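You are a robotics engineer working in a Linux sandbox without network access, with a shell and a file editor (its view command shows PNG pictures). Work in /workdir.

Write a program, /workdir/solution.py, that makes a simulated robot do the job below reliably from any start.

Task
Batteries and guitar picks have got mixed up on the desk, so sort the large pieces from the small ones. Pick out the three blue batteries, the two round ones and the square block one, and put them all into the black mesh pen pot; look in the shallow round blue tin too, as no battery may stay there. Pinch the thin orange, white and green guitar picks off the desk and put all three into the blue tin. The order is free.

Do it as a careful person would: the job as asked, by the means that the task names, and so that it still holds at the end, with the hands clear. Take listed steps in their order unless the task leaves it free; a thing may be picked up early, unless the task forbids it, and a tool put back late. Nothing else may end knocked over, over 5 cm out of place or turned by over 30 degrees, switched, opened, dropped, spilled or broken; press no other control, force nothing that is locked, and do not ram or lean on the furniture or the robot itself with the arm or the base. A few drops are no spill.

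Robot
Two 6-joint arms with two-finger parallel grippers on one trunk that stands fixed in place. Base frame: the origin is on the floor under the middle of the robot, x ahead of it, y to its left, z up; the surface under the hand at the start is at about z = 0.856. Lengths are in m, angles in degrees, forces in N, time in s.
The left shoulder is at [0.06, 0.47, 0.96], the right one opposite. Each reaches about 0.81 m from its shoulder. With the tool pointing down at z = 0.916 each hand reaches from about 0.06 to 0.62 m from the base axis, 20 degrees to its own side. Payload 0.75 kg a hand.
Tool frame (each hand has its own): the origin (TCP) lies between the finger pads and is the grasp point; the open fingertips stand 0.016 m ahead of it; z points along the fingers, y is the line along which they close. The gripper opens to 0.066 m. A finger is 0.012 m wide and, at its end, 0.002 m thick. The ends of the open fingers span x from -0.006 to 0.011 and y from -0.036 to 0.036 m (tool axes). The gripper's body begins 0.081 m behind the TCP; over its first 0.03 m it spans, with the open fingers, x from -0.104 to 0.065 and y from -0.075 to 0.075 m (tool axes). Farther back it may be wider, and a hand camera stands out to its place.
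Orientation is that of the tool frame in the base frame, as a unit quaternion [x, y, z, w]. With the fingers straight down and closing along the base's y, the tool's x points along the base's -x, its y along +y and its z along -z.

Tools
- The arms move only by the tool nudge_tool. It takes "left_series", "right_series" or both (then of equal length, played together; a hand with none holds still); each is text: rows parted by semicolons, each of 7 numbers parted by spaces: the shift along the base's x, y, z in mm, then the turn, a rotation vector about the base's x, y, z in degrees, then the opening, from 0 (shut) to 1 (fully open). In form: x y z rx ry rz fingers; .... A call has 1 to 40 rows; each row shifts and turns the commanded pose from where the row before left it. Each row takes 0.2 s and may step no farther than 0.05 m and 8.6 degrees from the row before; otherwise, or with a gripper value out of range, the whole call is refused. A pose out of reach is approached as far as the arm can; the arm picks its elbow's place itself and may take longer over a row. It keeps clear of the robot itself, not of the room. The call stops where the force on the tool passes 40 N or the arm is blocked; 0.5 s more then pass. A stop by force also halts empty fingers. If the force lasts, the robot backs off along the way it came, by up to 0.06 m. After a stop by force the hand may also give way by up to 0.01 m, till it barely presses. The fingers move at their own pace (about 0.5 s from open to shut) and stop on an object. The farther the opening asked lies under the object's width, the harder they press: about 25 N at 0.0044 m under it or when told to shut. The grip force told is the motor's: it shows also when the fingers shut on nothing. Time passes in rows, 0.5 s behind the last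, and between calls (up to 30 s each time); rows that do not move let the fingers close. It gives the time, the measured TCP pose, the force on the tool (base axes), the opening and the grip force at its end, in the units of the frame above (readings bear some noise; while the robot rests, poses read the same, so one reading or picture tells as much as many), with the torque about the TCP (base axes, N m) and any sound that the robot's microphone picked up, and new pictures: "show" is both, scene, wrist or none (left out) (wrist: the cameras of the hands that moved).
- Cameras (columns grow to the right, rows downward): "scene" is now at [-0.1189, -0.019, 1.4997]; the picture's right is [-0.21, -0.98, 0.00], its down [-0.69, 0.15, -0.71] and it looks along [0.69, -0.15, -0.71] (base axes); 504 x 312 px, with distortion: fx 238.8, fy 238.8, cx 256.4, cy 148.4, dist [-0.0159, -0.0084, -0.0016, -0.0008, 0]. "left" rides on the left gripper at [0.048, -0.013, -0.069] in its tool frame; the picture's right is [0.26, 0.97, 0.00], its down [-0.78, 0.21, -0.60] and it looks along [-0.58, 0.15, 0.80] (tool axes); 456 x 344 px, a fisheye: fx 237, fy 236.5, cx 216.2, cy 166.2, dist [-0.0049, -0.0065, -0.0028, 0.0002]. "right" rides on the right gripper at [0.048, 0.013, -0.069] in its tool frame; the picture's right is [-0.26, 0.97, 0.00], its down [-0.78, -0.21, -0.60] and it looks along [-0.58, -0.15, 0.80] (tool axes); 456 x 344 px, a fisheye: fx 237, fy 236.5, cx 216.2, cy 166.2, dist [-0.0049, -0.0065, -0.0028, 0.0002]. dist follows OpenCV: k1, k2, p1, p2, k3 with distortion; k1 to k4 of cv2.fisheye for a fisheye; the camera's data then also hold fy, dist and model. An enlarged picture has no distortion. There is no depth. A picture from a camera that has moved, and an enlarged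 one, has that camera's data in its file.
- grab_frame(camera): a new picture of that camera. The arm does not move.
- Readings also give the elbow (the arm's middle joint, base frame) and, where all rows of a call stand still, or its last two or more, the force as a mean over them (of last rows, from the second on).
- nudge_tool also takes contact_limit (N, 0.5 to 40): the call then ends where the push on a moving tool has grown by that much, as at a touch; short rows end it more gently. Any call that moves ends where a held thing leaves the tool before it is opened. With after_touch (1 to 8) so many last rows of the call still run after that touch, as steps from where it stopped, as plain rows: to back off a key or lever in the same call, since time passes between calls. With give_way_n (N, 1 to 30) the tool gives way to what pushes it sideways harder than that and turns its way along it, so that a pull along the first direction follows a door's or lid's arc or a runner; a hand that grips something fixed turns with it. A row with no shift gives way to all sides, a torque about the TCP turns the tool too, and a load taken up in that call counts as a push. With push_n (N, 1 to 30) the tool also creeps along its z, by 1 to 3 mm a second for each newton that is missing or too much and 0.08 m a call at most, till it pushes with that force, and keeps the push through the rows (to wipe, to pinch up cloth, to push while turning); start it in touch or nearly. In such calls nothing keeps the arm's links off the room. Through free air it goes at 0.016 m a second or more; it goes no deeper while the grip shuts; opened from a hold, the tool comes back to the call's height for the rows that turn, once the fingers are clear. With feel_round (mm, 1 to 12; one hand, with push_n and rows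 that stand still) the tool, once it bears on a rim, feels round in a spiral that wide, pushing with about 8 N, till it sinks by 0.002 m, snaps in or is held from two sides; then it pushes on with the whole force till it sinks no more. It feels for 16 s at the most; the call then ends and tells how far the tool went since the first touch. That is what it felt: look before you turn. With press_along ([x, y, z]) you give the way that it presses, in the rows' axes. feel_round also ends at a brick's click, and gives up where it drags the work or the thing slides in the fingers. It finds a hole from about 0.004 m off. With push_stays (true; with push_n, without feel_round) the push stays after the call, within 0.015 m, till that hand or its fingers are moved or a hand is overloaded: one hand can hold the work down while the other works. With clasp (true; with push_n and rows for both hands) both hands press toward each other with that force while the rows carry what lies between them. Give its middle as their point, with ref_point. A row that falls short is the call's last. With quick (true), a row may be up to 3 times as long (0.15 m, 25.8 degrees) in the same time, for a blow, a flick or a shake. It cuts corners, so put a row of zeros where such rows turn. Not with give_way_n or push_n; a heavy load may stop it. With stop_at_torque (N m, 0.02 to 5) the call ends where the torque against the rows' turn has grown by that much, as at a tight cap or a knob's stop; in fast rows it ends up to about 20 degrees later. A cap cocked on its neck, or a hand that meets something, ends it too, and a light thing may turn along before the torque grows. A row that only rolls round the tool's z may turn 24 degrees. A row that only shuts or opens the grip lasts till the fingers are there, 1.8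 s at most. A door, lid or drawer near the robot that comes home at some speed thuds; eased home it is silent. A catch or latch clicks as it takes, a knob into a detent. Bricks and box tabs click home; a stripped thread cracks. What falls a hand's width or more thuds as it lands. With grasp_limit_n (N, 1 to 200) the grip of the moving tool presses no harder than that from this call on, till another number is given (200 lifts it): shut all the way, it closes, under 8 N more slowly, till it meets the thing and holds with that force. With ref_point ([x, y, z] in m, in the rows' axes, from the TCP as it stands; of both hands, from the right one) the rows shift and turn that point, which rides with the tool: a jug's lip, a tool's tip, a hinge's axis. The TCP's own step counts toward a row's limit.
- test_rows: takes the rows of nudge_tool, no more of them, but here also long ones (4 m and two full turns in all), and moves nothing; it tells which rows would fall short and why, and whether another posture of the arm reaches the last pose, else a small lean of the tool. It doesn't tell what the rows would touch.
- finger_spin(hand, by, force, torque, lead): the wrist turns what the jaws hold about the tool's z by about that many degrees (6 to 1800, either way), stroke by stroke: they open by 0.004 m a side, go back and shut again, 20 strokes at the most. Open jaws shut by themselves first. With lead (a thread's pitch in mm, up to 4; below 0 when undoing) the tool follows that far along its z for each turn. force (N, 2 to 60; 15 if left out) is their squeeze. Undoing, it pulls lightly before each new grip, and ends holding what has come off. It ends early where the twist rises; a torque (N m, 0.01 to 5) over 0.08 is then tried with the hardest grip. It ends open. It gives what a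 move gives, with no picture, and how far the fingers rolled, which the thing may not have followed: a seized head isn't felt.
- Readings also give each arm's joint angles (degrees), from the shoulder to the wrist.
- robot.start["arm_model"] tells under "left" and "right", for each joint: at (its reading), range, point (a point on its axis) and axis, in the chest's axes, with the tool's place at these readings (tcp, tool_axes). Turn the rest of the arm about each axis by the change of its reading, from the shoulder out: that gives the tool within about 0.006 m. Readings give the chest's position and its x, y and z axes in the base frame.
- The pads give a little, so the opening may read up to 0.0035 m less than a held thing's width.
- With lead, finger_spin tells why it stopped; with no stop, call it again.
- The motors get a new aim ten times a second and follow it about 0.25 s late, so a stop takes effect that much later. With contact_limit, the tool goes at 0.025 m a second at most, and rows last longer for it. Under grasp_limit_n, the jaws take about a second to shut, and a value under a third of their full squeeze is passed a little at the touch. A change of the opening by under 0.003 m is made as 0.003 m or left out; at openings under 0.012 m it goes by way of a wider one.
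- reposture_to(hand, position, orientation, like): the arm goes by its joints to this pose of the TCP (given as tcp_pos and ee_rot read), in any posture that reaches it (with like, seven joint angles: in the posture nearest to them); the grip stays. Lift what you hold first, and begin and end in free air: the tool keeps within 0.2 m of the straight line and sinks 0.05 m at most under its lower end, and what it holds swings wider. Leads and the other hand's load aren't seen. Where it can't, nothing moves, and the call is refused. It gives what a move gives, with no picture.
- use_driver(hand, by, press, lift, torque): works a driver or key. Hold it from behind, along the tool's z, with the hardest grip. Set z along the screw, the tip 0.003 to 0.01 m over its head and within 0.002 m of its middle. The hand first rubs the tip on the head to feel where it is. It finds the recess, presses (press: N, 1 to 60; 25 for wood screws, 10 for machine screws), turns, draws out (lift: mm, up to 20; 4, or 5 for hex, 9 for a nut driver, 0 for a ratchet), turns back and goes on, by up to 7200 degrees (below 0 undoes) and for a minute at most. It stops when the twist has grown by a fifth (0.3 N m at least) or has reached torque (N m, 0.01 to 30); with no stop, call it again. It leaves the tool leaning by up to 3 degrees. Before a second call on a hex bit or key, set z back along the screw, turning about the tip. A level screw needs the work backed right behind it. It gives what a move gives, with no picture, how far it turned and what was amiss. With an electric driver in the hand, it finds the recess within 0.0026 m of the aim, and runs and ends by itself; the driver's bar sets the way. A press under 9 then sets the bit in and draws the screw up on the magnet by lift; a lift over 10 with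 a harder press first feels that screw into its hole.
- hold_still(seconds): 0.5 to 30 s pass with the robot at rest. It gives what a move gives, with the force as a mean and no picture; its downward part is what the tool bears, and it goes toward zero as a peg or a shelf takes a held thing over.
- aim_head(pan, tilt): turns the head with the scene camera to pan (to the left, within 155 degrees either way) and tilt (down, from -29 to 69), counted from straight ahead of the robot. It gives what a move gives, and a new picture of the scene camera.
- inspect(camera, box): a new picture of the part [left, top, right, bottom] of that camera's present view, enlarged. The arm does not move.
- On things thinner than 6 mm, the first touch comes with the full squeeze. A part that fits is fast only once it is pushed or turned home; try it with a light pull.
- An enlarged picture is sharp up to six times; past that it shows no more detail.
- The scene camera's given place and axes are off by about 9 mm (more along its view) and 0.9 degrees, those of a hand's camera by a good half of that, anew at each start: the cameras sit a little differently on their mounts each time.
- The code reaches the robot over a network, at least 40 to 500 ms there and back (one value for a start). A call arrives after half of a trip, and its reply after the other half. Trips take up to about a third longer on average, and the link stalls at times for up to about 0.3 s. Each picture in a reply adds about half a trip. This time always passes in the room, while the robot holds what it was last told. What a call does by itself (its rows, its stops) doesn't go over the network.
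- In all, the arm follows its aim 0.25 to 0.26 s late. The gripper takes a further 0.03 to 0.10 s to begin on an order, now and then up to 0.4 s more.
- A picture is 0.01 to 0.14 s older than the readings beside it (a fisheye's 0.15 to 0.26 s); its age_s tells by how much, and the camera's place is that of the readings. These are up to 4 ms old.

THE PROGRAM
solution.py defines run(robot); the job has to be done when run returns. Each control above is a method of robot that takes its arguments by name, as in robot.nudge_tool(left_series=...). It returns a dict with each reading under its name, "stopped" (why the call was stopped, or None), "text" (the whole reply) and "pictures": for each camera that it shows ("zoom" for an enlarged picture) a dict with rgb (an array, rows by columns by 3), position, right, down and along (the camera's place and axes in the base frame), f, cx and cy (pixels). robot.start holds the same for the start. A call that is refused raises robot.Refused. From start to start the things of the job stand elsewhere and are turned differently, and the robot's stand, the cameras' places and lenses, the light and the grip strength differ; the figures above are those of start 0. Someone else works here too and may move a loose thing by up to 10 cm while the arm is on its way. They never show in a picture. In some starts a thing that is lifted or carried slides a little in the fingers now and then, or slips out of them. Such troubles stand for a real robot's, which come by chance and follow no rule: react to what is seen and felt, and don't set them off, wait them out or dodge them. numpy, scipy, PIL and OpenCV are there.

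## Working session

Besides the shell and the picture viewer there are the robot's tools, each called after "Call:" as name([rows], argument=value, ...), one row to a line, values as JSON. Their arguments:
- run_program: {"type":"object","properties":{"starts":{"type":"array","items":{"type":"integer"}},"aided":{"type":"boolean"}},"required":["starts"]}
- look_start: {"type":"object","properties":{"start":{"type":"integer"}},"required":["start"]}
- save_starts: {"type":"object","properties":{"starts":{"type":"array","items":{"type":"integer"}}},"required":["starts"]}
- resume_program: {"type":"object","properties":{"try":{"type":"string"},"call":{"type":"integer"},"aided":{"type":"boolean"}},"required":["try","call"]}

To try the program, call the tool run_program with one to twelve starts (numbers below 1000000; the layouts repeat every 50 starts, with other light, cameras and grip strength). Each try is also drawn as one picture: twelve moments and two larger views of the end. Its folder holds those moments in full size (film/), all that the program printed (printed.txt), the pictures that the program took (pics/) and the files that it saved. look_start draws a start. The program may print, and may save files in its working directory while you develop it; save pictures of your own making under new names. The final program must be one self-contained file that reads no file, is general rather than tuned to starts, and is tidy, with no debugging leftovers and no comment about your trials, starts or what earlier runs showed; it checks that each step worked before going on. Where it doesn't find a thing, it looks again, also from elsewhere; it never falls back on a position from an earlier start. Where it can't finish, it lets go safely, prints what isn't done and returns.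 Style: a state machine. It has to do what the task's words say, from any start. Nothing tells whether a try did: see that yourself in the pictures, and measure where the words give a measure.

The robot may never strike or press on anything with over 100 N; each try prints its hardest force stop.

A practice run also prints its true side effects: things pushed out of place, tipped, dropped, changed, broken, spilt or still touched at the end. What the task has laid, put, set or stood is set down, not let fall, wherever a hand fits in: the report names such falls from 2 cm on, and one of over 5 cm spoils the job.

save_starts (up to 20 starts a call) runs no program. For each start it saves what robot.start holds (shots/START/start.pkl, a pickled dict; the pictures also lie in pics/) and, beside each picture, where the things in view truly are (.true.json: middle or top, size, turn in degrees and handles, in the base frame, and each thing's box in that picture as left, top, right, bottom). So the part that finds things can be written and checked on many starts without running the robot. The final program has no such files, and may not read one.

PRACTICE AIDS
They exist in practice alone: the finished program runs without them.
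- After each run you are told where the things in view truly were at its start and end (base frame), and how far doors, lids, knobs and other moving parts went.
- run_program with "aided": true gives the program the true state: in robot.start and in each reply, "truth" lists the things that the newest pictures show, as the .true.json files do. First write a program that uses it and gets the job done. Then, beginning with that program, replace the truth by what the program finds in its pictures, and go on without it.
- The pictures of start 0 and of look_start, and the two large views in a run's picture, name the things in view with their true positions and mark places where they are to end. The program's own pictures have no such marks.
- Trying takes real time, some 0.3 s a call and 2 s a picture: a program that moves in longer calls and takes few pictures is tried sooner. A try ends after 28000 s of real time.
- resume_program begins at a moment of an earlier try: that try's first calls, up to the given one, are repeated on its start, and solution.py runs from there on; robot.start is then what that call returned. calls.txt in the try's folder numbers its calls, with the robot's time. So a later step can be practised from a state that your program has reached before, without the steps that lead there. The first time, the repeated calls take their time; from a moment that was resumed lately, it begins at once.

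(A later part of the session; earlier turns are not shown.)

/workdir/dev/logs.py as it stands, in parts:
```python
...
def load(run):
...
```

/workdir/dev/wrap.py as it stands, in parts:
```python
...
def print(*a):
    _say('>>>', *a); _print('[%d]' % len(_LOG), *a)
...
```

Call:
run_program(starts=[15,17,18,19,20,21,22,23], aided=true)

```text
start 15: the program ran to its end; ended at 552 s after 210 calls; force stops 0; side effects: none; picture: runs/027_start15/film.png
truly, at the start (base frame, m): aa battery middle [0.43, 0.0, 0.867], turned -90.0 degrees; pen pot middle [0.545, 0.0, 0.905], turned -90.0 degrees; aa battery middle [0.451, -0.242, 0.863], turned -29.0 degrees; block battery middle [0.558, 0.203, 0.88], turned -10.0 degrees; guitar pick middle [0.363, 0.134, 0.857], turned -6.0 degrees; pick tin middle [0.43, 0.0, 0.867], turned -90.0 degrees; guitar pick middle [0.338, -0.117, 0.857], turned -166.0 degrees; guitar pick middle [0.484, -0.106, 0.857], turned 31.0 degrees; desk down button middle [0.296, -0.135, 0.819], slid to -0.0 (shut 0.0, open 0.002); desk 2 button middle [0.296, -0.101, 0.819], slid to -0.0 (shut 0.0, open 0.002); patch cable plug middle [0.613, -0.07, 0.862], turned 180.0 degrees; left click button middle [0.621, 0.097, 0.876], slid to -0.0 (shut 0.0, open 0.001); right click button middle [0.626, 0.061, 0.876], slid to -0.0 (shut 0.0, open 0.001)
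truly, at the end (base frame, m): aa battery middle [0.558, 0.001, 0.867], turned -60.0 degrees; pen pot middle [0.546, -0.002, 0.905], turned -91.0 degrees; aa battery middle [0.527, 0.002, 0.867], turned 77.0 degrees; block battery middle [0.552, -0.007, 0.881], turned 81.0 degrees; guitar pick middle [0.422, -0.003, 0.861], turned -164.0 degrees; pick tin middle [0.43, 0.001, 0.867], turned -90.0 degrees; guitar pick middle [0.429, 0.013, 0.861], turned -54.0 degrees; guitar pick middle [0.442, 0.004, 0.862], turned -16.0 degrees; Space key middle [0.587, 0.56, 0.873], slid to -0.0 (shut 0.0, open 0.003); right Ctrl key middle [0.591, 0.419, 0.873], slid to -0.0 (shut 0.0, open 0.003); right Shift key middle [0.609, 0.434, 0.873], slid to -0.0 (shut 0.0, open 0.003); Alt key middle [0.585, 0.631, 0.873], slid to -0.0 (shut 0.0, open 0.003); Enter key middle [0.628, 0.429, 0.873], slid to -0.0 (shut 0.0, open 0.003); computer keyboard middle [0.633, 0.478, 0.863], turned -88.0 degrees; number pad 0 key middle [0.593, 0.321, 0.873], slid to -0.0 (shut 0.0, open 0.003); Shift key middle [0.603, 0.669, 0.873], slid to -0.0 (shut 0.0, open 0.003)
truly, parts that move: desk down button slides from 0 (shut) to 2 (open) mm: -0 at the start, -0 to -0 on the way, -0 at the end; desk 2 button slides from 0 (shut) to 2 (open) mm: -0 at the start, -0 to -0 on the way, -0 at the end; left click button slides from 0 (shut) to 1 (open) mm: -0 at the start, -0 to -0 on the way, -0 at the end; right click button slides from 0 (shut) to 1 (open) mm: -0 at the start, -0 to -0 on the way, -0 at the end; right Alt key slides from 0 (shut) to 3 (open) mm: -0 at the start, -0 to -0 on the way, -0 at the end; Sys key slides from 0 (shut) to 3 (open) mm: -0 at the start, -0 to -0 on the way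, -0 at the end; Menu key slides from 0 (shut) to 3 (open) mm: -0 at the start, -0 to -0 on the way, -0 at the end; right Ctrl key slides from 0 (shut) to 3 (open) mm: -0 at the start, -0 to -0 on the way, -0 at the end
[66] Trouble: the left hand has lost its load.
[210] The batteries are in the pen pot and the picks are in the tin.
pr SU + + ch ap gr! RECOVER SU ch ap gr SU + as as P as s P as s SU as P ch SU ch fi t=551 cpu=42

start 17: the program ran to its end; ended at 538 s after 184 calls; force stops 0; side effects: none; picture: runs/027_start17/film.png
truly, at the start (base frame, m): aa battery middle [0.43, 0.0, 0.867], turned -90.0 degrees; pen pot middle [0.545, 0.0, 0.905], turned -90.0 degrees; aa battery middle [0.556, -0.135, 0.863], turned -24.0 degrees; block battery middle [0.513, 0.254, 0.88], turned 145.0 degrees; guitar pick middle [0.416, 0.093, 0.857], turned 124.0 degrees; pick tin middle [0.43, 0.0, 0.867], turned -90.0 degrees; guitar pick middle [0.488, -0.222, 0.857], turned -98.0 degrees; guitar pick middle [0.419, -0.074, 0.857], turned -20.0 degrees; left click button middle [0.621, 0.097, 0.876], slid to -0.0 (shut 0.0, open 0.001); right click button middle [0.626, 0.061, 0.876], slid to -0.0 (shut 0.0, open 0.001)
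truly, at the end (base frame, m): aa battery middle [0.529, -0.004, 0.867], turned -76.0 degrees; pen pot middle [0.543, 0.0, 0.905], turned -88.0 degrees; aa battery middle [0.562, -0.005, 0.867], turned 76.0 degrees; block battery middle [0.536, -0.008, 0.883], turned 94.0 degrees; guitar pick middle [0.432, -0.005, 0.861], turned -159.0 degrees; pick tin middle [0.431, 0.0, 0.867], turned -90.0 degrees; guitar pick middle [0.44, 0.003, 0.863], turned -21.0 degrees; guitar pick middle [0.43, 0.002, 0.862], turned -17.0 degrees; Sys key middle [0.589, 0.466, 0.873], slid to -0.0 (shut 0.0, open 0.003); Menu key middle [0.59, 0.443, 0.873], slid to -0.0 (shut 0.0, open 0.003); Space key middle [0.587, 0.56, 0.873], slid to -0.0 (shut 0.0, open 0.003); slash key middle [0.608, 0.469, 0.873], slid to -0.0 (shut 0.0, open 0.003); right Shift key middle [0.609, 0.434, 0.873], slid to -0.0 (shut 0.0, open 0.003); semicolon key middle [0.627, 0.479, 0.873], slid to -0.0 (shut 0.0, open 0.003); quote key middle [0.627, 0.46, 0.873], slid to -0.0 (shut 0.0, open 0.003); L key middle [0.626, 0.498, 0.873], slid to -0.0 (shut 0.0, open 0.003)
truly, parts that move: left click button slides from 0 (shut) to 1 (open) mm: -0 at the start, -0 to -0 on the way, -0 at the end; right click button slides from 0 (shut) to 1 (open) mm: -0 at the start, -0 to -0 on the way, -0 at the end; Space key slides from 0 (shut) to 3 (open) mm: -0 at the start, -0 to -0 on the way, -0 at the end; right Shift key slides from 0 (shut) to 3 (open) mm: -0 at the start, -0 to -0 on the way, -0 at the end; Enter key slides from 0 (shut) to 3 (open) mm: -0 at the start, -0 to -0 on the way, -0 at the end; number pad 0 key slides from 0 (shut) to 3 (open) mm: -0 at the start, -0 to -0 on the way, -0 at the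 end; backslash key slides from 0 (shut) to 3 (open) mm: -0 at the start, -0 to -0 on the way, -0 at the end; Back key slides from 0 (shut) to 3 (open) mm: -0 at the start, -0 to -0 on the way, -0 at the end
[184] The batteries are in the pen pot and the picks are in the tin.
pr SU + + + as s s P as SU as P as s s P ch SU ch fi t=536 cpu=34

start 18: the program ran to its end; ended at 522 s after 177 calls; force stops 0; side effects: none; picture: runs/027_start18/film.png
truly, at the start (base frame, m): aa battery middle [0.43, 0.0, 0.867], turned -90.0 degrees; pen pot middle [0.545, 0.0, 0.905], turned -90.0 degrees; aa battery middle [0.428, -0.141, 0.863], turned -84.0 degrees; block battery middle [0.479, 0.147, 0.88], turned -104.0 degrees; guitar pick middle [0.395, 0.105, 0.857], turned 126.0 degrees; pick tin middle [0.43, 0.0, 0.867], turned -90.0 degrees; guitar pick middle [0.424, -0.236, 0.857], turned -63.0 degrees; guitar pick middle [0.543, -0.246, 0.857], turned 59.0 degrees; left click button middle [0.621, 0.097, 0.876], slid to -0.0 (shut 0.0, open 0.001); right click button middle [0.626, 0.061, 0.876], slid to -0.0 (shut 0.0, open 0.001); patch cable plug middle [0.613, -0.025, 0.862], turned 180.0 degrees
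truly, at the end (base frame, m): aa battery middle [0.56, -0.025, 0.885], turned 81.0 degrees; pen pot middle [0.543, -0.002, 0.905], turned -89.0 degrees; aa battery middle [0.538, 0.007, 0.867], turned -111.0 degrees; block battery middle [0.528, -0.008, 0.887], turned 159.0 degrees; guitar pick middle [0.436, -0.005, 0.861], turned -169.0 degrees; pick tin middle [0.435, -0.002, 0.867], turned -89.0 degrees; guitar pick middle [0.449, -0.002, 0.862], turned -16.0 degrees; guitar pick middle [0.423, -0.005, 0.861], turned -17.0 degrees; right Alt key middle [0.589, 0.489, 0.873], slid to -0.0 (shut 0.0, open 0.003); Sys key middle [0.589, 0.466, 0.873], slid to -0.0 (shut 0.0, open 0.003); Menu key middle [0.59, 0.442, 0.873], slid to -0.0 (shut 0.0, open 0.003); right Ctrl key middle [0.591, 0.419, 0.873], slid to -0.0 (shut 0.0, open 0.003); Space key middle [0.587, 0.56, 0.873], slid to -0.0 (shut 0.0, open 0.003); M key middle [0.607, 0.525, 0.873], slid to -0.0 (shut 0.0, open 0.003); right Shift key middle [0.609, 0.434, 0.873], slid to -0.0 (shut 0.0, open 0.003); Right key middle [0.592, 0.355, 0.873], slid to -0.0 (shut 0.0, open 0.003)
truly, parts that move: left click button slides from 0 (shut) to 1 (open) mm: -0 at the start, -0 to -0 on the way, -0 at the end; right click button slides from 0 (shut) to 1 (open) mm: -0 at the start, -0 to -0 on the way, -0 at the end; right Ctrl key slides from 0 (shut) to 3 (open) mm: -0 at the start, -0 to -0 on the way, -0 at the end; Left key slides from 0 (shut) to 3 (open) mm: -0 at the start, -0 to -0 on the way, -0 at the end; Right key slides from 0 (shut) to 3 (open) mm: -0 at the start, -0 to -0 on the way, -0 at the end; number pad 0 key slides from 0 (shut) to 3 (open) mm: -0 at the start, -0 to -0 on the way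, -0 at the end; Fn key slides from 0 (shut) to 3 (open) mm: -0 at the start, -0 to -0 on the way, -0 at the end; number pad comma key slides from 0 (shut) to 3 (open) mm: -0 at the start, -0 to -0 on the way, -0 at the end
[177] The batteries are in the pen pot and the picks are in the tin.
pr SU + + + as s s P as s P as s s P ch SU ch fi t=520 cpu=32

start 19: the program ran to its end; ended at 523 s after 186 calls; force stops 0; side effects: none; picture: runs/027_start19/film.png
truly, at the start (base frame, m): aa battery middle [0.43, 0.0, 0.867], turned -90.0 degrees; pen pot middle [0.545, 0.0, 0.905], turned -90.0 degrees; aa battery middle [0.443, -0.079, 0.863], turned 173.0 degrees; block battery middle [0.477, 0.097, 0.88], turned 111.0 degrees; guitar pick middle [0.4, 0.099, 0.857], turned 153.0 degrees; pick tin middle [0.43, 0.0, 0.867], turned -90.0 degrees; guitar pick middle [0.529, -0.154, 0.857], turned 134.0 degrees; guitar pick middle [0.525, -0.212, 0.857], turned -30.0 degrees; left click button middle [0.621, 0.097, 0.876], slid to -0.0 (shut 0.0, open 0.001); right click button middle [0.626, 0.061, 0.876], slid to -0.0 (shut 0.0, open 0.001)
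truly, at the end (base frame, m): aa battery middle [0.533, -0.012, 0.867], turned -45.0 degrees; pen pot middle [0.545, 0.0, 0.905], turned -90.0 degrees; aa battery middle [0.564, 0.001, 0.867], turned -87.0 degrees; block battery middle [0.532, 0.005, 0.883], turned 137.0 degrees; guitar pick middle [0.427, 0.002, 0.861], turned -164.0 degrees; pick tin middle [0.43, 0.0, 0.867], turned -90.0 degrees; guitar pick middle [0.44, 0.003, 0.862], turned -50.0 degrees; guitar pick middle [0.417, -0.004, 0.862], turned -17.0 degrees; Space key middle [0.587, 0.56, 0.873], slid to -0.0 (shut 0.0, open 0.003); right Shift key middle [0.609, 0.434, 0.873], slid to -0.0 (shut 0.0, open 0.003); Enter key middle [0.628, 0.429, 0.873], slid to -0.0 (shut 0.0, open 0.003); number pad 0 key middle [0.593, 0.321, 0.873], slid to -0.0 (shut 0.0, open 0.003); computer keyboard middle [0.633, 0.478, 0.863], turned -89.0 degrees; number pad 1 key middle [0.612, 0.331, 0.873], slid to -0.0 (shut 0.0, open 0.003); number pad dot key middle [0.594, 0.293, 0.873], slid to -0.0 (shut 0.0, open 0.003); number pad 2 key middle [0.612, 0.312, 0.873], slid to -0.0 (shut 0.0, open 0.003)
truly, parts that move: left click button slides from 0 (shut) to 1 (open) mm: -0 at the start, -0 to -0 on the way, -0 at the end; right click button slides from 0 (shut) to 1 (open) mm: -0 at the start, -0 to -0 on the way, -0 at the end; Space key slides from 0 (shut) to 3 (open) mm: -0 at the start, -0 to -0 on the way, -0 at the end; right Shift key slides from 0 (shut) to 3 (open) mm: -0 at the start, -0 to -0 on the way, -0 at the end; Right key slides from 0 (shut) to 3 (open) mm: -0 at the start, -0 to -0 on the way, -0 at the end; Enter key slides from 0 (shut) to 3 (open) mm: -0 at the start, -0 to -0 on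 the way, -0 at the end; number pad 0 key slides from 0 (shut) to 3 (open) mm: -0 at the start, -0 to -0 on the way, -0 at the end; number pad dot key slides from 0 (shut) to 3 (open) mm: -0 at the start, -0 to -0 on the way, -0 at the end
[186] The batteries are in the pen pot and the picks are in the tin.
pr SU + + + as s s P as s s s P as s s P ch SU ch fi t=522 cpu=34

start 20: the program ran to its end; ended at 631 s after 221 calls; force stops 0; side effects: none; picture: runs/027_start20/film.png
truly, at the start (base frame, m): aa battery middle [0.43, 0.0, 0.867], turned -90.0 degrees; pen pot middle [0.545, 0.0, 0.905], turned -90.0 degrees; aa battery middle [0.436, -0.152, 0.863], turned 83.0 degrees; block battery middle [0.377, 0.134, 0.88], turned 137.0 degrees; guitar pick middle [0.417, 0.188, 0.857], turned -127.0 degrees; pick tin middle [0.43, 0.0, 0.867], turned -90.0 degrees; guitar pick middle [0.378, -0.142, 0.857], turned 61.0 degrees; guitar pick middle [0.601, -0.125, 0.857], turned 154.0 degrees; desk up button middle [0.296, -0.118, 0.819], slid to -0.0 (shut 0.0, open 0.002); left click button middle [0.621, 0.097, 0.876], slid to -0.0 (shut 0.0, open 0.001); right click button middle [0.626, 0.061, 0.876], slid to -0.0 (shut 0.0, open 0.001)
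truly, at the end (base frame, m): aa battery middle [0.552, 0.015, 0.867], turned -24.0 degrees; pen pot middle [0.544, -0.002, 0.905], turned -91.0 degrees; aa battery middle [0.556, -0.017, 0.873], turned 38.0 degrees; block battery middle [0.534, -0.01, 0.884], turned 132.0 degrees; guitar pick middle [0.422, -0.004, 0.861], turned -156.0 degrees; pick tin middle [0.433, 0.0, 0.867], turned -90.0 degrees; guitar pick middle [0.433, 0.004, 0.861], turned -10.0 degrees; guitar pick middle [0.442, 0.006, 0.862], turned -14.0 degrees; Sys key middle [0.589, 0.466, 0.873], slid to -0.0 (shut 0.0, open 0.003); right Alt key middle [0.589, 0.49, 0.873], slid to -0.0 (shut 0.0, open 0.003); Menu key middle [0.59, 0.443, 0.873], slid to -0.0 (shut 0.0, open 0.003); Space key middle [0.587, 0.56, 0.873], slid to -0.0 (shut 0.0, open 0.003); right Shift key middle [0.609, 0.434, 0.873], slid to -0.0 (shut 0.0, open 0.003); Enter key middle [0.628, 0.429, 0.873], slid to -0.0 (shut 0.0, open 0.003); number pad 0 key middle [0.593, 0.321, 0.873], slid to -0.0 (shut 0.0, open 0.003); Alt key middle [0.585, 0.631, 0.873], slid to -0.0 (shut 0.0, open 0.003)
truly, parts that move: desk up button slides from 0 (shut) to 2 (open) mm: -0 at the start, -0 to -0 on the way, -0 at the end; left click button slides from 0 (shut) to 1 (open) mm: -0 at the start, -0 to -0 on the way, -0 at the end; right click button slides from 0 (shut) to 1 (open) mm: -0 at the start, -0 to -0 on the way, -0 at the end; right Alt key slides from 0 (shut) to 3 (open) mm: -0 at the start, -0 to -0 on the way, -0 at the end; Sys key slides from 0 (shut) to 3 (open) mm: -0 at the start, -0 to -0 on the way, -0 at the end; Menu key slides from 0 (shut) to 3 (open) mm: -0 at the start, -0 to -0 on the way, -0 at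 the end; Space key slides from 0 (shut) to 3 (open) mm: -0 at the start, -0 to -0 on the way, -0 at the end; right Shift key slides from 0 (shut) to 3 (open) mm: -0 at the start, -0 to -0 on the way, -0 at the end
[221] The batteries are in the pen pot and the picks are in the tin.
pr SU + + + as SU as SU as SU as P as s P as as s SU as P ch SU ch fi t=628 cpu=43

start 21: the program ran to its end; ended at 574 s after 186 calls; force stops 0; side effects: none; picture: runs/027_start21/film.png
truly, at the start (base frame, m): aa battery middle [0.43, 0.0, 0.867], turned -90.0 degrees; pen pot middle [0.545, 0.0, 0.905], turned -90.0 degrees; aa battery middle [0.435, -0.143, 0.863], turned -107.0 degrees; block battery middle [0.423, 0.199, 0.88], turned -117.0 degrees; guitar pick middle [0.506, 0.189, 0.857], turned 48.0 degrees; pick tin middle [0.43, 0.0, 0.867], turned -90.0 degrees; guitar pick middle [0.321, -0.062, 0.857], turned -31.0 degrees; guitar pick middle [0.618, -0.173, 0.857], turned 81.0 degrees; left click button middle [0.621, 0.097, 0.876], slid to -0.0 (shut 0.0, open 0.001); right click button middle [0.626, 0.061, 0.876], slid to -0.0 (shut 0.0, open 0.001); patch cable plug middle [0.613, -0.07, 0.862], turned 180.0 degrees; patch cable plug middle [0.613, -0.025, 0.862], turned -180.0 degrees
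truly, at the end (base frame, m): aa battery middle [0.528, -0.004, 0.867], turned -76.0 degrees; pen pot middle [0.547, 0.0, 0.905], turned -90.0 degrees; aa battery middle [0.548, 0.0, 0.875], turned -168.0 degrees; block battery middle [0.554, 0.0, 0.89], turned -128.0 degrees; guitar pick middle [0.424, -0.006, 0.861], turned -162.0 degrees; pick tin middle [0.433, -0.001, 0.867], turned -90.0 degrees; guitar pick middle [0.441, -0.001, 0.861], turned -18.0 degrees; guitar pick middle [0.434, 0.005, 0.862], turned -14.0 degrees; right Alt key middle [0.589, 0.49, 0.873], slid to -0.0 (shut 0.0, open 0.003); Sys key middle [0.589, 0.466, 0.873], slid to -0.0 (shut 0.0, open 0.003); Menu key middle [0.59, 0.443, 0.873], slid to -0.0 (shut 0.0, open 0.003); Space key middle [0.587, 0.56, 0.873], slid to -0.0 (shut 0.0, open 0.003); right Ctrl key middle [0.591, 0.419, 0.873], slid to -0.0 (shut 0.0, open 0.003); right Shift key middle [0.609, 0.434, 0.873], slid to -0.0 (shut 0.0, open 0.003); Right key middle [0.592, 0.355, 0.873], slid to -0.0 (shut 0.0, open 0.003); Alt key middle [0.585, 0.631, 0.873], slid to -0.0 (shut 0.0, open 0.003)
truly, parts that move: left click button slides from 0 (shut) to 1 (open) mm: -0 at the start, -0 to -0 on the way, -0 at the end; right click button slides from 0 (shut) to 1 (open) mm: -0 at the start, -0 to -0 on the way, -0 at the end; right Alt key slides from 0 (shut) to 3 (open) mm: -0 at the start, -0 to -0 on the way, -0 at the end; Sys key slides from 0 (shut) to 3 (open) mm: -0 at the start, -0 to -0 on the way, -0 at the end; Menu key slides from 0 (shut) to 3 (open) mm: -0 at the start, -0 to -0 on the way, -0 at the end; right Ctrl key slides from 0 (shut) to 3 (open) mm: -0 at the start, -0 to -0 on the way, -0 at the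 end; Space key slides from 0 (shut) to 3 (open) mm: -0 at the start, -0 to -0 on the way, -0 at the end; right Shift key slides from 0 (shut) to 3 (open) mm: -0 at the start, -0 to -0 on the way, -0 at the end
[186] The batteries are in the pen pot and the picks are in the tin.
pr SU + + + as as P as s s P as s s s P ch SU ch fi t=572 cpu=33

start 22: the program ran to its end; ended at 587 s after 193 calls; force stops 0; side effects: none; picture: runs/027_start22/film.png
truly, at the start (base frame, m): aa battery middle [0.43, 0.0, 0.867], turned -90.0 degrees; pen pot middle [0.545, 0.0, 0.905], turned -90.0 degrees; aa battery middle [0.438, -0.199, 0.863], turned 151.0 degrees; block battery middle [0.482, 0.104, 0.88], turned -171.0 degrees; guitar pick middle [0.378, 0.149, 0.857], turned 122.0 degrees; pick tin middle [0.43, 0.0, 0.867], turned -90.0 degrees; guitar pick middle [0.335, -0.098, 0.857], turned 28.0 degrees; guitar pick middle [0.477, -0.118, 0.857], turned 18.0 degrees; patch cable plug middle [0.613, -0.07, 0.862], turned 180.0 degrees; left click button middle [0.621, 0.097, 0.876], slid to -0.0 (shut 0.0, open 0.001); right click button middle [0.626, 0.061, 0.876], slid to -0.0 (shut 0.0, open 0.001); patch cable plug middle [0.613, -0.025, 0.862], turned -180.0 degrees
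truly, at the end (base frame, m): aa battery middle [0.555, 0.014, 0.867], turned -35.0 degrees; pen pot middle [0.544, -0.001, 0.905], turned -90.0 degrees; aa battery middle [0.544, -0.02, 0.867], turned -180.0 degrees; block battery middle [0.542, 0.006, 0.877], turned 65.0 degrees; guitar pick middle [0.433, -0.011, 0.862], turned -21.0 degrees; pick tin middle [0.434, 0.003, 0.867], turned -90.0 degrees; guitar pick middle [0.436, 0.009, 0.861], turned -19.0 degrees; guitar pick middle [0.419, 0.0, 0.862], turned -18.0 degrees; Space key middle [0.587, 0.56, 0.873], slid to -0.0 (shut 0.0, open 0.003); right Shift key middle [0.609, 0.434, 0.873], slid to -0.0 (shut 0.0, open 0.003); Enter key middle [0.628, 0.429, 0.873], slid to -0.0 (shut 0.0, open 0.003); number pad 0 key middle [0.593, 0.321, 0.873], slid to -0.0 (shut 0.0, open 0.003); computer keyboard middle [0.633, 0.478, 0.863], turned -88.0 degrees; Shift key middle [0.603, 0.669, 0.873], slid to -0.0 (shut 0.0, open 0.003); Caps key middle [0.621, 0.674, 0.873], slid to -0.0 (shut 0.0, open 0.003); upper equaliser mid knob middle [0.795, 0.483, 1.094], turned to 0.0 degrees (shut -135.0, open 135.0)
truly, parts that move: left click button slides from 0 (shut) to 1 (open) mm: -0 at the start, -0 to -0 on the way, -0 at the end; right click button slides from 0 (shut) to 1 (open) mm: -0 at the start, -0 to -0 on the way, -0 at the end; right Ctrl key slides from 0 (shut) to 3 (open) mm: -0 at the start, -0 to -0 on the way, -0 at the end; Space key slides from 0 (shut) to 3 (open) mm: -0 at the start, -0 to -0 on the way, -0 at the end; right Shift key slides from 0 (shut) to 3 (open) mm: -0 at the start, -0 to -0 on the way, -0 at the end; Enter key slides from 0 (shut) to 3 (open) mm: -0 at the start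, -0 to -0 on the way, -0 at the end; number pad 0 key slides from 0 (shut) to 3 (open) mm: -0 at the start, -0 to -0 on the way, -0 at the end; Shift key slides from 0 (shut) to 3 (open) mm: -0 at the start, -0 to -0 on the way, -0 at the end
[193] The batteries are in the pen pot and the picks are in the tin.
pr SU + + + as as s P as as as P as s s P ch SU ch fi t=584 cpu=33

start 23: the program ran to its end; ended at 583 s after 194 calls; force stops 0; side effects: none; picture: runs/027_start23/film.png
truly, at the start (base frame, m): aa battery middle [0.43, 0.0, 0.867], turned -90.0 degrees; pen pot middle [0.545, 0.0, 0.905], turned -90.0 degrees; aa battery middle [0.484, -0.21, 0.863], turned 66.0 degrees; block battery middle [0.434, 0.224, 0.88], turned -60.0 degrees; guitar pick middle [0.424, 0.155, 0.857], turned 76.0 degrees; pick tin middle [0.43, 0.0, 0.867], turned -90.0 degrees; guitar pick middle [0.384, -0.227, 0.857], turned -165.0 degrees; guitar pick middle [0.518, -0.092, 0.857], turned -161.0 degrees; desk down button middle [0.296, -0.135, 0.819], slid to -0.0 (shut 0.0, open 0.002); patch cable plug middle [0.613, -0.07, 0.862], turned 180.0 degrees; left click button middle [0.621, 0.097, 0.876], slid to -0.0 (shut 0.0, open 0.001); patch cable plug middle [0.613, -0.025, 0.862], turned -180.0 degrees; right click button middle [0.626, 0.061, 0.876], slid to -0.0 (shut 0.0, open 0.001); number pad comma key middle [0.594, 0.274, 0.873], slid to -0.0 (shut 0.0, open 0.003)
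truly, at the end (base frame, m): pen pot middle [0.545, -0.001, 0.905], turned -90.0 degrees; aa battery middle [0.547, -0.019, 0.867], turned 8.0 degrees; block battery middle [0.537, 0.004, 0.876], turned -127.0 degrees; guitar pick middle [0.414, -0.004, 0.861], turned -20.0 degrees; pick tin middle [0.43, 0.0, 0.867], turned -90.0 degrees; guitar pick middle [0.435, 0.003, 0.861], turned -15.0 degrees; guitar pick middle [0.438, -0.016, 0.861], turned -1.0 degrees; Space key middle [0.587, 0.56, 0.873], slid to -0.0 (shut 0.0, open 0.003); right Shift key middle [0.609, 0.434, 0.873], slid to -0.0 (shut 0.0, open 0.003); Enter key middle [0.628, 0.429, 0.873], slid to -0.0 (shut 0.0, open 0.003); number pad 0 key middle [0.593, 0.321, 0.873], slid to -0.0 (shut 0.0, open 0.003); computer keyboard middle [0.633, 0.478, 0.863], turned -88.0 degrees; Back key middle [0.666, 0.428, 0.873], slid to -0.0 (shut 0.0, open 0.003); number pad Ent key middle [0.613, 0.274, 0.873], slid to -0.0 (shut 0.0, open 0.003); Shift key middle [0.603, 0.669, 0.873], slid to -0.0 (shut 0.0, open 0.003); number pad equals key middle [0.632, 0.275, 0.873], slid to -0.0 (shut 0.0, open 0.003)
truly, parts that move: desk down button slides from 0 (shut) to 2 (open) mm: -0 at the start, -0 to -0 on the way, -0 at the end; left click button slides from 0 (shut) to 1 (open) mm: -0 at the start, -0 to -0 on the way, -0 at the end; right click button slides from 0 (shut) to 1 (open) mm: -0 at the start, -0 to -0 on the way, -0 at the end; number pad comma key slides from 0 (shut) to 3 (open) mm: -0 at the start, -0 to -0 on the way, -0 at the end; Sys key slides from 0 (shut) to 3 (open) mm: -0 at the start, -0 to -0 on the way, -0 at the end; right Alt key slides from 0 (shut) to 3 (open) mm: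 -0 at the start, -0 to -0 on the way, -0 at the end; Menu key slides from 0 (shut) to 3 (open) mm: -0 at the start, -0 to -0 on the way, -0 at the end; right Ctrl key slides from 0 (shut) to 3 (open) mm: -0 at the start, -0 to -0 on the way, -0 at the end
[194] The batteries are in the pen pot and the picks are in the tin.
pr SU + + + as s P as s s P as s SU as s P ch SU ch fi t=580 cpu=34
```

```bash
cd /workdir && cat dev/tr.sh; dev/tr.sh 027_start15 56 95 | cut -c1-170; echo ------; grep -n "==\|-> None\|lies" runs/027_start20/trace.txt | sed -n 18,50p | cut -c1-160
```

```text
#!/bin/bash
# trace lines of a run between two call numbers
awk -v a=$2 -v b=$3 '{n=substr($1,2)+0} n>=a && n<=b' /workdir/runs/$1/trace.txt | grep -v "${4:-fix [0-9]\|swing}" | cut -c1-${5:-190}
[56]   r glide tip [542.    7.6 126. ] err [-1.2  2.2 -9.9] rot [-0.3  1.1  0.3] F [-1.5 -0.6 -8.6] w 21.2
[57]   r travel tip [538.9  -6.2 141.1] err [ 2.9 -4.6 -3.2] rot [-3.3  1.  -2.1] F [-0.6 -1.4 -9.3] w 21.2
[57]     seen pen p0(540.3,2.6,0;0.88) -> pen p0(537.8,0.3,0;0.79)
[57] == CHOOSE t=128
[58]   r travel tip [ 350.7 -466.1  269.2] err [ 0.7  3.9 25.2] rot [ 3.2  1.1 -0.3] F [14.5  0.7  7.1] w 21.2
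[58]     block0(548.2,202.8,169;0.91) left c4.8 lean20 roll0 st542 z28 op31 goal None over -239.8
[58] == APPROACH t=133
[59]   l travel tip [530.4 216.8 125.3] err [  6.7   9.4 -11.4] rot [2.4 1.9 0.5] F [-18.8  11.1  -5.1] w 31.2
[59]     seen block0(548.2,202.8,169;0.91) -> block0(547.7,203.0,170;0.98)
[59]     seen pen p0(540.3,2.6,0;0.88) -> unseen
[59]     block0(547.7,203.0,170;0.98) left c0.0 lean20 roll0 st531 z28 op31 goal None over -239.4
[59] == GRASP t=137
[60]   l travel tip [546.8 203.3  87.8] err [-1.   0.3 -0.2] rot [ 0.  -0.  -0.1] F [0.3 0.6 5.6] w 31.2
[61]     fix None shift [-9.1 -9.   1.1] turn [ 4.3 -5.9 -3.4]
[61]   l glide tip [547.6 202.7  68.9] err [-0.1 -0.3  0.9] rot [-0.  -0.2 -0.1] F [ 3.5 -1.2  6.7] w 31.2
[61]     seen block0(547.7,203.0,170;0.98) -> block0(548.2,204.8,172;0.87)
[62]   l glide tip [546.2 203.5  49.1] err [-2.  -1.2  1.1] rot [-0.4 -0.2 -1.2] F [ 3.  -1.8  6.7] w 31.2
[62]     seen block0(548.2,204.8,172;0.87) -> block0(547.7,202.8,169;0.83)
[63]   l glide tip [546.8 202.3  35.4] err [-0.9 -0.5 -0.6] rot [-0.1  0.3 -0. ] F [ 1.9 -2.7  6.6] w 31.2
[63]     seen block0(547.7,202.8,169;0.83) -> block0(548.0,202.8,170;0.80)
[64]   l glide tip [548.3 202.7  26.8] err [ 0.3 -0.1 -1.2] rot [ 0.1 -0.1 -0.3] F [ 4.8 -1.8  6.3] w 31.2
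[65]   fingers 0.0 -> 16.6
[66] STOPPED stopped in row 8 (left hand): the held thing left the tool; the commanded pose is now the measured one
[66] >>> Trouble: the left hand has lost its load.
[66] == RECOVER t=150
[67] == SURVEY t=152
[68]   l travel tip [355.5 468.3 261.9] err [ 5.5 -1.7 17.9] rot [-0.9 -1.4  0.1] F [16.  -0.3  8.4] w 0.0
[74]   edge 295.9 0.73
[74]     ['pen p1(538.8,-0.5,0;0.84)', 'tin0(424.3,0.5,0;0.92)', 'white0(335.0,-119.5,105;1.00)', 'block1(537.9,221.2,93;0.98)', 'green0(478.3,-101.5,303;0.93)', 'orang0(
[74] == CHOOSE t=156
[74]     block1(537.9,221.2,93;0.98) left c6.0 lean15 roll0 st548 z5 op40 goal None over -230.4
[74] == APPROACH t=156
[75]   l travel tip [532.2 255.3 117.7] err [ -3.7   9.4 -18.6] rot [1.  1.4 3.5] F [-22.3   7.1  -5.4] w 40.0
[75]     seen block1(537.4,220.4,92;0.97) -> block1(537.4,220.4,92;0.97)
[75]     block1(537.4,220.4,92;0.97) left c0.3 lean20 roll0 st545 z5 op40 goal None over -230.2
[75] == GRASP t=164
[76]   l travel tip [536.6 220.7  64.8] err [-0.7  0.3 -0.2] rot [-0.   0.2 -0.2] F [ 6.4 -0.2  6. ] w 40.0
[77]   l glide tip [534.8 220.   42.1] err [-2.6 -0.4 -2.9] rot [ 0.1 -0.  -1.1] F [ 7.3 -1.5  5.9] w 40.0
[77]     seen block1(537.4,220.4,92;0.97) -> None
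[78]   l glide tip [537.7 220.6  45.1] err [0.3 0.2 0.1] rot [ 0.2 -0.2  0.1] F [-12.6   3.7   0.2] w 40.0
[78] == SURVEY t=170
[79]   l travel tip [354.7 468.6 251.6] err [ 4.7 -1.4  7.6] rot [ 1.2  0.3 -0.7] F [16.4  0.9  7.7] w 40.0
[85]   edge 295.9 0.73
[85]     ['pen p1(538.8,-0.5,0;0.83)', 'tin0(424.3,0.5,0;0.91)', 'white0(335.0,-119.5,105;1.00)', 'block1(518.9,169.4,92;0.98)', 'green0(478.3,-101.5,303;0.93)', 'orang0(
[85] == CHOOSE t=174
[85]     block1(518.9,169.4,92;0.98) left c6.3 lean20 roll0 st546 z5 op40 goal None over -210.9
[85] == APPROACH t=174
[86]   l travel tip [517.  202.5 129.7] err [-0.7 -0.3 -7.1] rot [-0.9  1.   1.6] F [-12.4   6.   -2.7] w 40.0
[86]     seen block1(518.4,168.2,91;0.92) -> block1(518.4,168.2,91;0.92)
[86]     seen pen p1(538.8,-0.5,0;0.83) -> pen p1(540.7,-0.9,0;0.97)
[86]     seen tin0(424.3,0.5,0;0.91) -> unseen
[86]     block1(518.4,168.2,91;0.92) left c0.2 lean20 roll0 st548 z5 op40 goal None over -210.9
[86] == GRASP t=183
[87]   l travel tip [516.5 168.8  65.4] err [-1.9  0.6  0.4] rot [-0.1 -0.  -0. ] F [ 4.8 -0.8  6.1] w 40.0
[88]   l glide tip [517.4 168.5  46. ] err [-1.   0.3  1. ] rot [ 0.2 -0.4 -1.3] F [ 0.1 -0.2  4.8] w 40.0
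[88]     seen block1(518.4,168.2,91;0.92) -> block1(518.6,167.9,91;0.92)
[89]   l glide tip [517.1 167.4  25.8] err [-1.6 -0.5  0.8] rot [ 0.   0.1 -0.4] F [ 4.3 -1.5  5.4] w 40.0
[89]     seen block1(518.6,167.9,91;0.92) -> block1(518.4,168.2,91;0.89)
[90]   l glide tip [517.5 168.8  12. ] err [-0.9  0.6 -1. ] rot [-0.1  0.  -0.1] F [ 4.8 -2.1  5.8] w 40.0
[90]     seen block1(518.4,168.2,91;0.89) -> block1(518.4,167.9,93;0.82)
[91]   l glide tip [518.6 168.2   4.8] err [ 0.2  0.3 -0.2] rot [0.1 0.1 0.1] F [ 5.5 -1.7  5.3] w 40.0
[92]   fingers 0.0 -> 25.6
[93]   l glide tip [518.8 168.1  36. ] err [ 0.4  0.2 -9. ] rot [0.6 1.1 0.1] F [ 2.2 -0.3 -7.6] w 25.6
[93] == CARRY t=196
[94]   l travel tip [512.1   4.  173.6] err [ -6.7 -15.   20. ] rot [1.4 0.3 0.5] F [-18.4  17.   -7.2] w 25.6
[94]     seen pen p1(538.8,-0.5,0;0.83) -> pen p1(540.5,-1.0,0;0.89)
[94]     pen p1(540.5,-1.0,0;0.89) left c6.2 lean50 roll0 st549 z97 op34
[94] == RELEASE t=204
[95]   l travel tip [544.   -2.4 135.8] err [ 0.6  1.4 -1. ] rot [0.2 0.5 0. ] F [-19.7  16.2  -3.6] w 25.6
------
147:[73] == CHOOSE t=197
150:[74] == APPROACH t=203
156:[75] == SLIDE t=208
161:[77]     seen white0(364.8,-132.3,333;0.98) -> None
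163:[78] == SURVEY t=215
168:[85] == CHOOSE t=220
170:[85] == APPROACH t=220
177:[86] == SLIDE t=230
187:[91]     lies white0(327.0,-7.9,253;0.99) -> white0(334.9,-7.1,259;1.00) over -36.0
188:[91]     seen pen p2(534.4,7.8,0;0.78) -> None
189:[91] == SURVEY t=247
194:[98] == CHOOSE t=253
196:[98] == APPROACH t=253
203:[99] == SLIDE t=262
213:[104]     lies white0(310.2,-89.9,192;0.99) -> white0(312.8,-96.1,200;0.94) over -8.1
214:[104]     seen pen p2(534.4,7.8,0;0.79) -> None
215:[104] == SURVEY t=280
220:[111] == CHOOSE t=285
222:[111] == APPROACH t=285
228:[112] == SLIDE t=294
238:[117]     lies white0(292.1,-96.1,184;0.90) -> white0(294.8,-94.8,191;1.00) over 10.7
240:[117] == CHOOSE t=307
242:[117] == PINCH t=307
258:[126]     lies white0(294.8,-94.8,191;1.00) -> white1(326.2,-53.9,327;0.49) over -25.4
259:[126] == CARRY t=336
265:[128] == RELEASE t=353
277:[135] == CHOOSE t=367
281:[136] == APPROACH t=374
287:[137] == SLIDE t=378
297:[142]     lies orang0(308.6,190.1,180;0.86) -> orang0(309.7,184.8,173;0.95) over -5.7
299:[142] == CHOOSE t=394
301:[142] == SLIDE t=394
312:[147]     lies orang0(291.5,184.7,178;0.95) -> orang0(291.7,184.4,178;0.96) over 12.4
```

View /workdir/runs/027_start23/film.png

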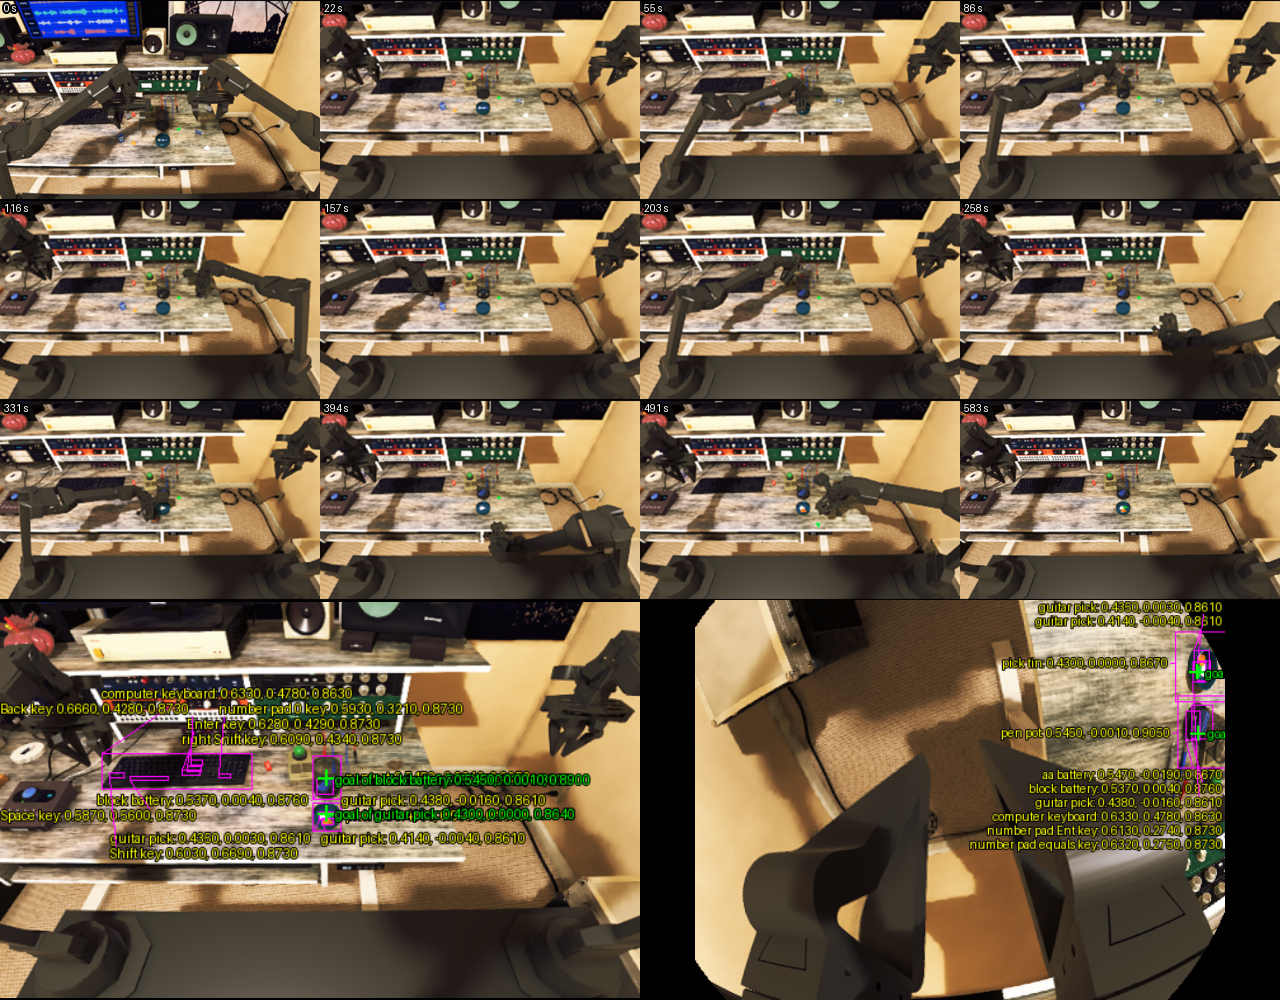

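```bash
cd /workdir && cat dev/moves.py | head -30; python - <<'EOF'
import sys; sys.path.insert(0,'dev'); from logs import load
st,L=load('027_start23')
last=None
for i,(n,k,r) in enumerate(L,1):
    if isinstance(r,str) or not r.get('truth'): continue
    s=sorted({tuple(round(x,3) for x in t['centre']) for t in r['truth'] if t['name']=='aa battery'})
    if s!=last: print(i,s)
    last=s
EOF
dev/tr.sh 027_start20 74 104 | cut -c1-200
```

```text
import sys,pickle,numpy as np
for run in sys.argv[1:]:
    start,L=pickle.load(open('/workdir/runs/'+run+'/log.pkl','rb'))
    last={}
    print(run)
    for i,r in enumerate([start]+[r for _,_,r in L]):
        if isinstance(r,str): continue
        tr=r.get('truth') or []
        items = tr if isinstance(tr,list) else [x for v in tr.values() for x in v]
        for t in items:
            n=t['name']; p=np.array(t.get('centre',t.get('top')))
            if n in last and np.linalg.norm(p-last[n][1])>0.0015 and n in ('pen pot','pick tin'):
                print('  ',n,last[n][0],'->',i,last[n][1],p)
            last[n]=(i,p)
1 [(0.43, 0.0, 0.867), (0.484, -0.21, 0.863)]
30 [(0.432, -0.001, 0.867), (0.484, -0.21, 0.863)]
31 [(0.428, -0.001, 0.867), (0.484, -0.21, 0.863)]
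32 [(0.423, 0.006, 0.9), (0.484, -0.21, 0.863)]
33 [(0.484, -0.21, 0.863), (0.535, 0.002, 1.007)]
34 [(0.484, -0.21, 0.863), (0.545, -0.007, 1.0)]
35 [(0.484, -0.21, 0.863), (0.544, -0.005, 0.991)]
36 [(0.484, -0.21, 0.863), (0.544, 0.003, 0.972)]
37 [(0.484, -0.21, 0.863), (0.547, 0.003, 0.953)]
38 [(0.484, -0.21, 0.863), (0.539, 0.0, 0.867)]
49 [(0.485, -0.209, 0.899), (0.539, 0.0, 0.867)]
50 [(0.536, -0.002, 1.001), (0.539, 0.0, 0.867)]
51 [(0.539, 0.0, 0.867), (0.546, 0.005, 1.004)]
52 [(0.539, 0.0, 0.867), (0.546, 0.002, 0.987)]
53 [(0.539, 0.0, 0.867), (0.547, -0.003, 0.973)]
54 [(0.539, 0.0, 0.867), (0.548, -0.005, 0.95)]
55 [(0.548, -0.017, 0.874), (0.55, 0.011, 0.867)]
73 [(0.547, -0.019, 0.867), (0.556, 0.014, 0.867)]
[74]   l travel tip [353.3 468.7 259.8] err [ 3.3 -1.3 15.8] rot [-2.3  1.3  0. ] F [14.3 -0.5  6.6] w 24.4
[74]     white0(365.3,-132.8,333;1.00) right c2.1 lean20 roll0 st423 z3 op30 goal white0(323.2,-9.8,253;1.00) over -62.2
[74] == APPROACH t=203
[75]   r travel tip [ 350.6 -160.1  144.3] err [-11.7   2.5   7.6] rot [1.2 2.1 1.6] F [-1.  -0.6  5.5] w 29.9
[75]     seen white0(365.3,-132.8,333;1.00) -> white0(364.8,-132.3,333;0.98)
[75]     seen tin0(418.9,9.8,0;0.96) -> unseen
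[75]     white0(364.8,-132.3,333;0.98) right c2.1 lean20 roll0 st424 z3 op30 goal white0(322.9,-9.2,253;0.98) over -61.7
[75] == SLIDE t=208
[76]   r travel tip [ 364.1 -130.6   33.7] err [ 0.9 -4.4 -4.4] rot [-0.5  0.3 -0.9] F [2.9 1.7 5.7] w 29.9
[77]   r glide tip [ 362.6 -124.6   15.3] err [-0.6  1.6  0.2] rot [0.  2.1 0.2] F [0.2 0.  5.2] w 29.9
[77]     seen white0(364.8,-132.3,333;0.98) -> None
[78]   r glide tip [ 365.  -126.    34.5] err [ 1.9  0.1 -3.6] rot [-0.5  0.1  0.4] F [ 1.4  0.6 -9.8] w 29.9
[78] == SURVEY t=215
[79]   r travel tip [ 351.9 -469.4  253.4] err [1.9 0.6 9.4] rot [-1.3 -1.2 -0. ] F [ 6.6  1.  -2.3] w 29.9
[85]   edge 287.7 0.34
[85]     ['pen p2(534.4,7.8,0;0.78)', 'tin0(421.4,9.6,0;0.96)', 'white0(365.2,-132.8,333;1.00)', 'green0(591.0,-118.8,66;0.98)', 'orang0(407.5,198.0,145;0.97)'] missing []
[85] == CHOOSE t=220
[85]     white0(365.2,-132.8,333;1.00) right c2.1 lean20 roll0 st418 z3 op30 goal white0(323.2,-9.8,253;1.00) over -62.1
[85] == APPROACH t=220
[86]   r travel tip [ 356.9 -162.4  132.7] err [-5.4  0.1 -4. ] rot [-0.3 -1.1  0.6] F [-1.4 -0.9  4.3] w 29.9
[86]     seen white0(365.2,-132.8,333;1.00) -> white0(364.7,-132.3,333;0.99)
[86]     seen pen p2(534.4,7.8,0;0.78) -> unseen
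[86]     seen tin0(421.4,9.6,0;0.96) -> tin0(422.6,8.8,0;0.90)
[86]     white0(364.7,-132.3,333;0.99) right c2.1 lean20 roll0 st425 z3 op30 goal white0(327.0,-7.9,253;0.99) over -61.7
[86] == SLIDE t=230
[87]   r travel tip [ 361.6 -128.9   36.1] err [-1.6 -2.7 -1.9] rot [-0.5 -0.3 -0.7] F [ 0.9 -0.7  7.1] w 29.9
[88]   r glide tip [ 364.4 -126.5   14.2] err [ 1.3 -0.3 -0.9] rot [-0.2  1.1 -0.3] F [-2.6 -1.7  4.2] w 29.9
[88]     seen white0(364.7,-132.3,333;0.99) -> white0(364.7,-132.0,331;0.54)
[89]   r glide tip [ 365.  -126.2    7.5] err [ 1.5 -0.4 -0.6] rot [-0.  -0.1  0.3] F [11.6  8.7 -3. ] w 7.8
[90]   r glide tip [334.5  -3.6  14.6] err [ 1.8  1.6 -0.5] rot [-2.1 -0.8 -0.2] F [-1.8 -7.8 -5.5] w 7.8
[91]     fix None shift [-8.3 -2.8  2.7] turn [ 1.4  6.4 -1.4]
[91]   r glide tip [331.9  -8.1  29.4] err [-0.8 -2.9 -8.6] rot [-1.2  0.3 -0.1] F [ 7.5 19.6 -3.7] w 39.8
[91]     lies white0(327.0,-7.9,253;0.99) -> white0(334.9,-7.1,259;1.00) over -36.0
[91]     seen pen p2(534.4,7.8,0;0.78) -> None
[91] == SURVEY t=247
[92]   r travel tip [ 352.4 -465.1  256.2] err [ 2.4  4.9 12.2] rot [ 2.  -0.1 -0.8] F [10.1  1.4  2.4] w 39.8
[98]   edge 287.7 0.34
[98]     ['pen p2(534.4,7.8,0;0.79)', 'tin0(421.4,9.6,0;0.96)', 'white0(332.5,-14.0,256;1.00)', 'green0(591.0,-118.8,66;0.98)', 'orang0(407.5,198.0,145;0.97)'] missing []
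[98] == CHOOSE t=253
[98]     white0(332.5,-14.0,256;1.00) right c0.9 lean20 roll0 st501 z3 op30 goal white0(310.2,-89.9,193;1.00) over -33.9
[98] == APPROACH t=253
[99]   r travel tip [337.8 -45.8 138.4] err [-0.1 -3.4  1.7] rot [-0.8  1.2  1.6] F [-10. -14.  -3.] w 29.9
[99]     seen white0(332.5,-14.0,256;1.00) -> white0(331.8,-14.2,255;0.99)
[99]     seen pen p2(534.4,7.8,0;0.79) -> unseen
[99]     seen tin0(421.4,9.6,0;0.96) -> tin0(421.7,8.7,0;0.91)
[99]     white0(331.8,-14.2,255;0.99) right c0.9 lean20 roll0 st497 z3 op30 goal white0(310.2,-89.9,192;0.99) over -33.3
[99] == SLIDE t=262
[100]   r travel tip [329.8  -8.5  32.8] err [-1.6 -1.3 -5.2] rot [-0.6 -0.4 -0.7] F [1.4 1.1 5.9] w 29.9
[101]   r glide tip [331.1  -6.   16.9] err [-0.3  1.2  1.8] rot [ 0.3 -0.3 -0.2] F [1.  2.8 6.3] w 29.9
[101]     seen white0(331.8,-14.2,255;0.99) -> white0(332.0,-14.5,262;0.53)
[102]   r glide tip [332.4  -7.6   7.8] err [ 1.5 -0.  -0.2] rot [0.1 0.2 0. ] F [-11.1 -13.4  -0.1] w 7.8
[103]   r glide tip [314.8 -86.6  11.3] err [-1.5 -0.2 -3.8] rot [-1.7 -0.4  0.4] F [ 1.   0.8 -8.7] w 7.8
[104]   r glide tip [317.7 -92.9  32.9] err [ 1.3 -6.6 -5.2] rot [-1.1 -1.2 -2.9] F [-0.6  1.4 -9.8] w 39.8
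[104]     lies white0(310.2,-89.9,192;0.99) -> white0(312.8,-96.1,200;0.94) over -8.1
[104]     seen pen p2(534.4,7.8,0;0.79) -> None
[104] == SURVEY t=280
```

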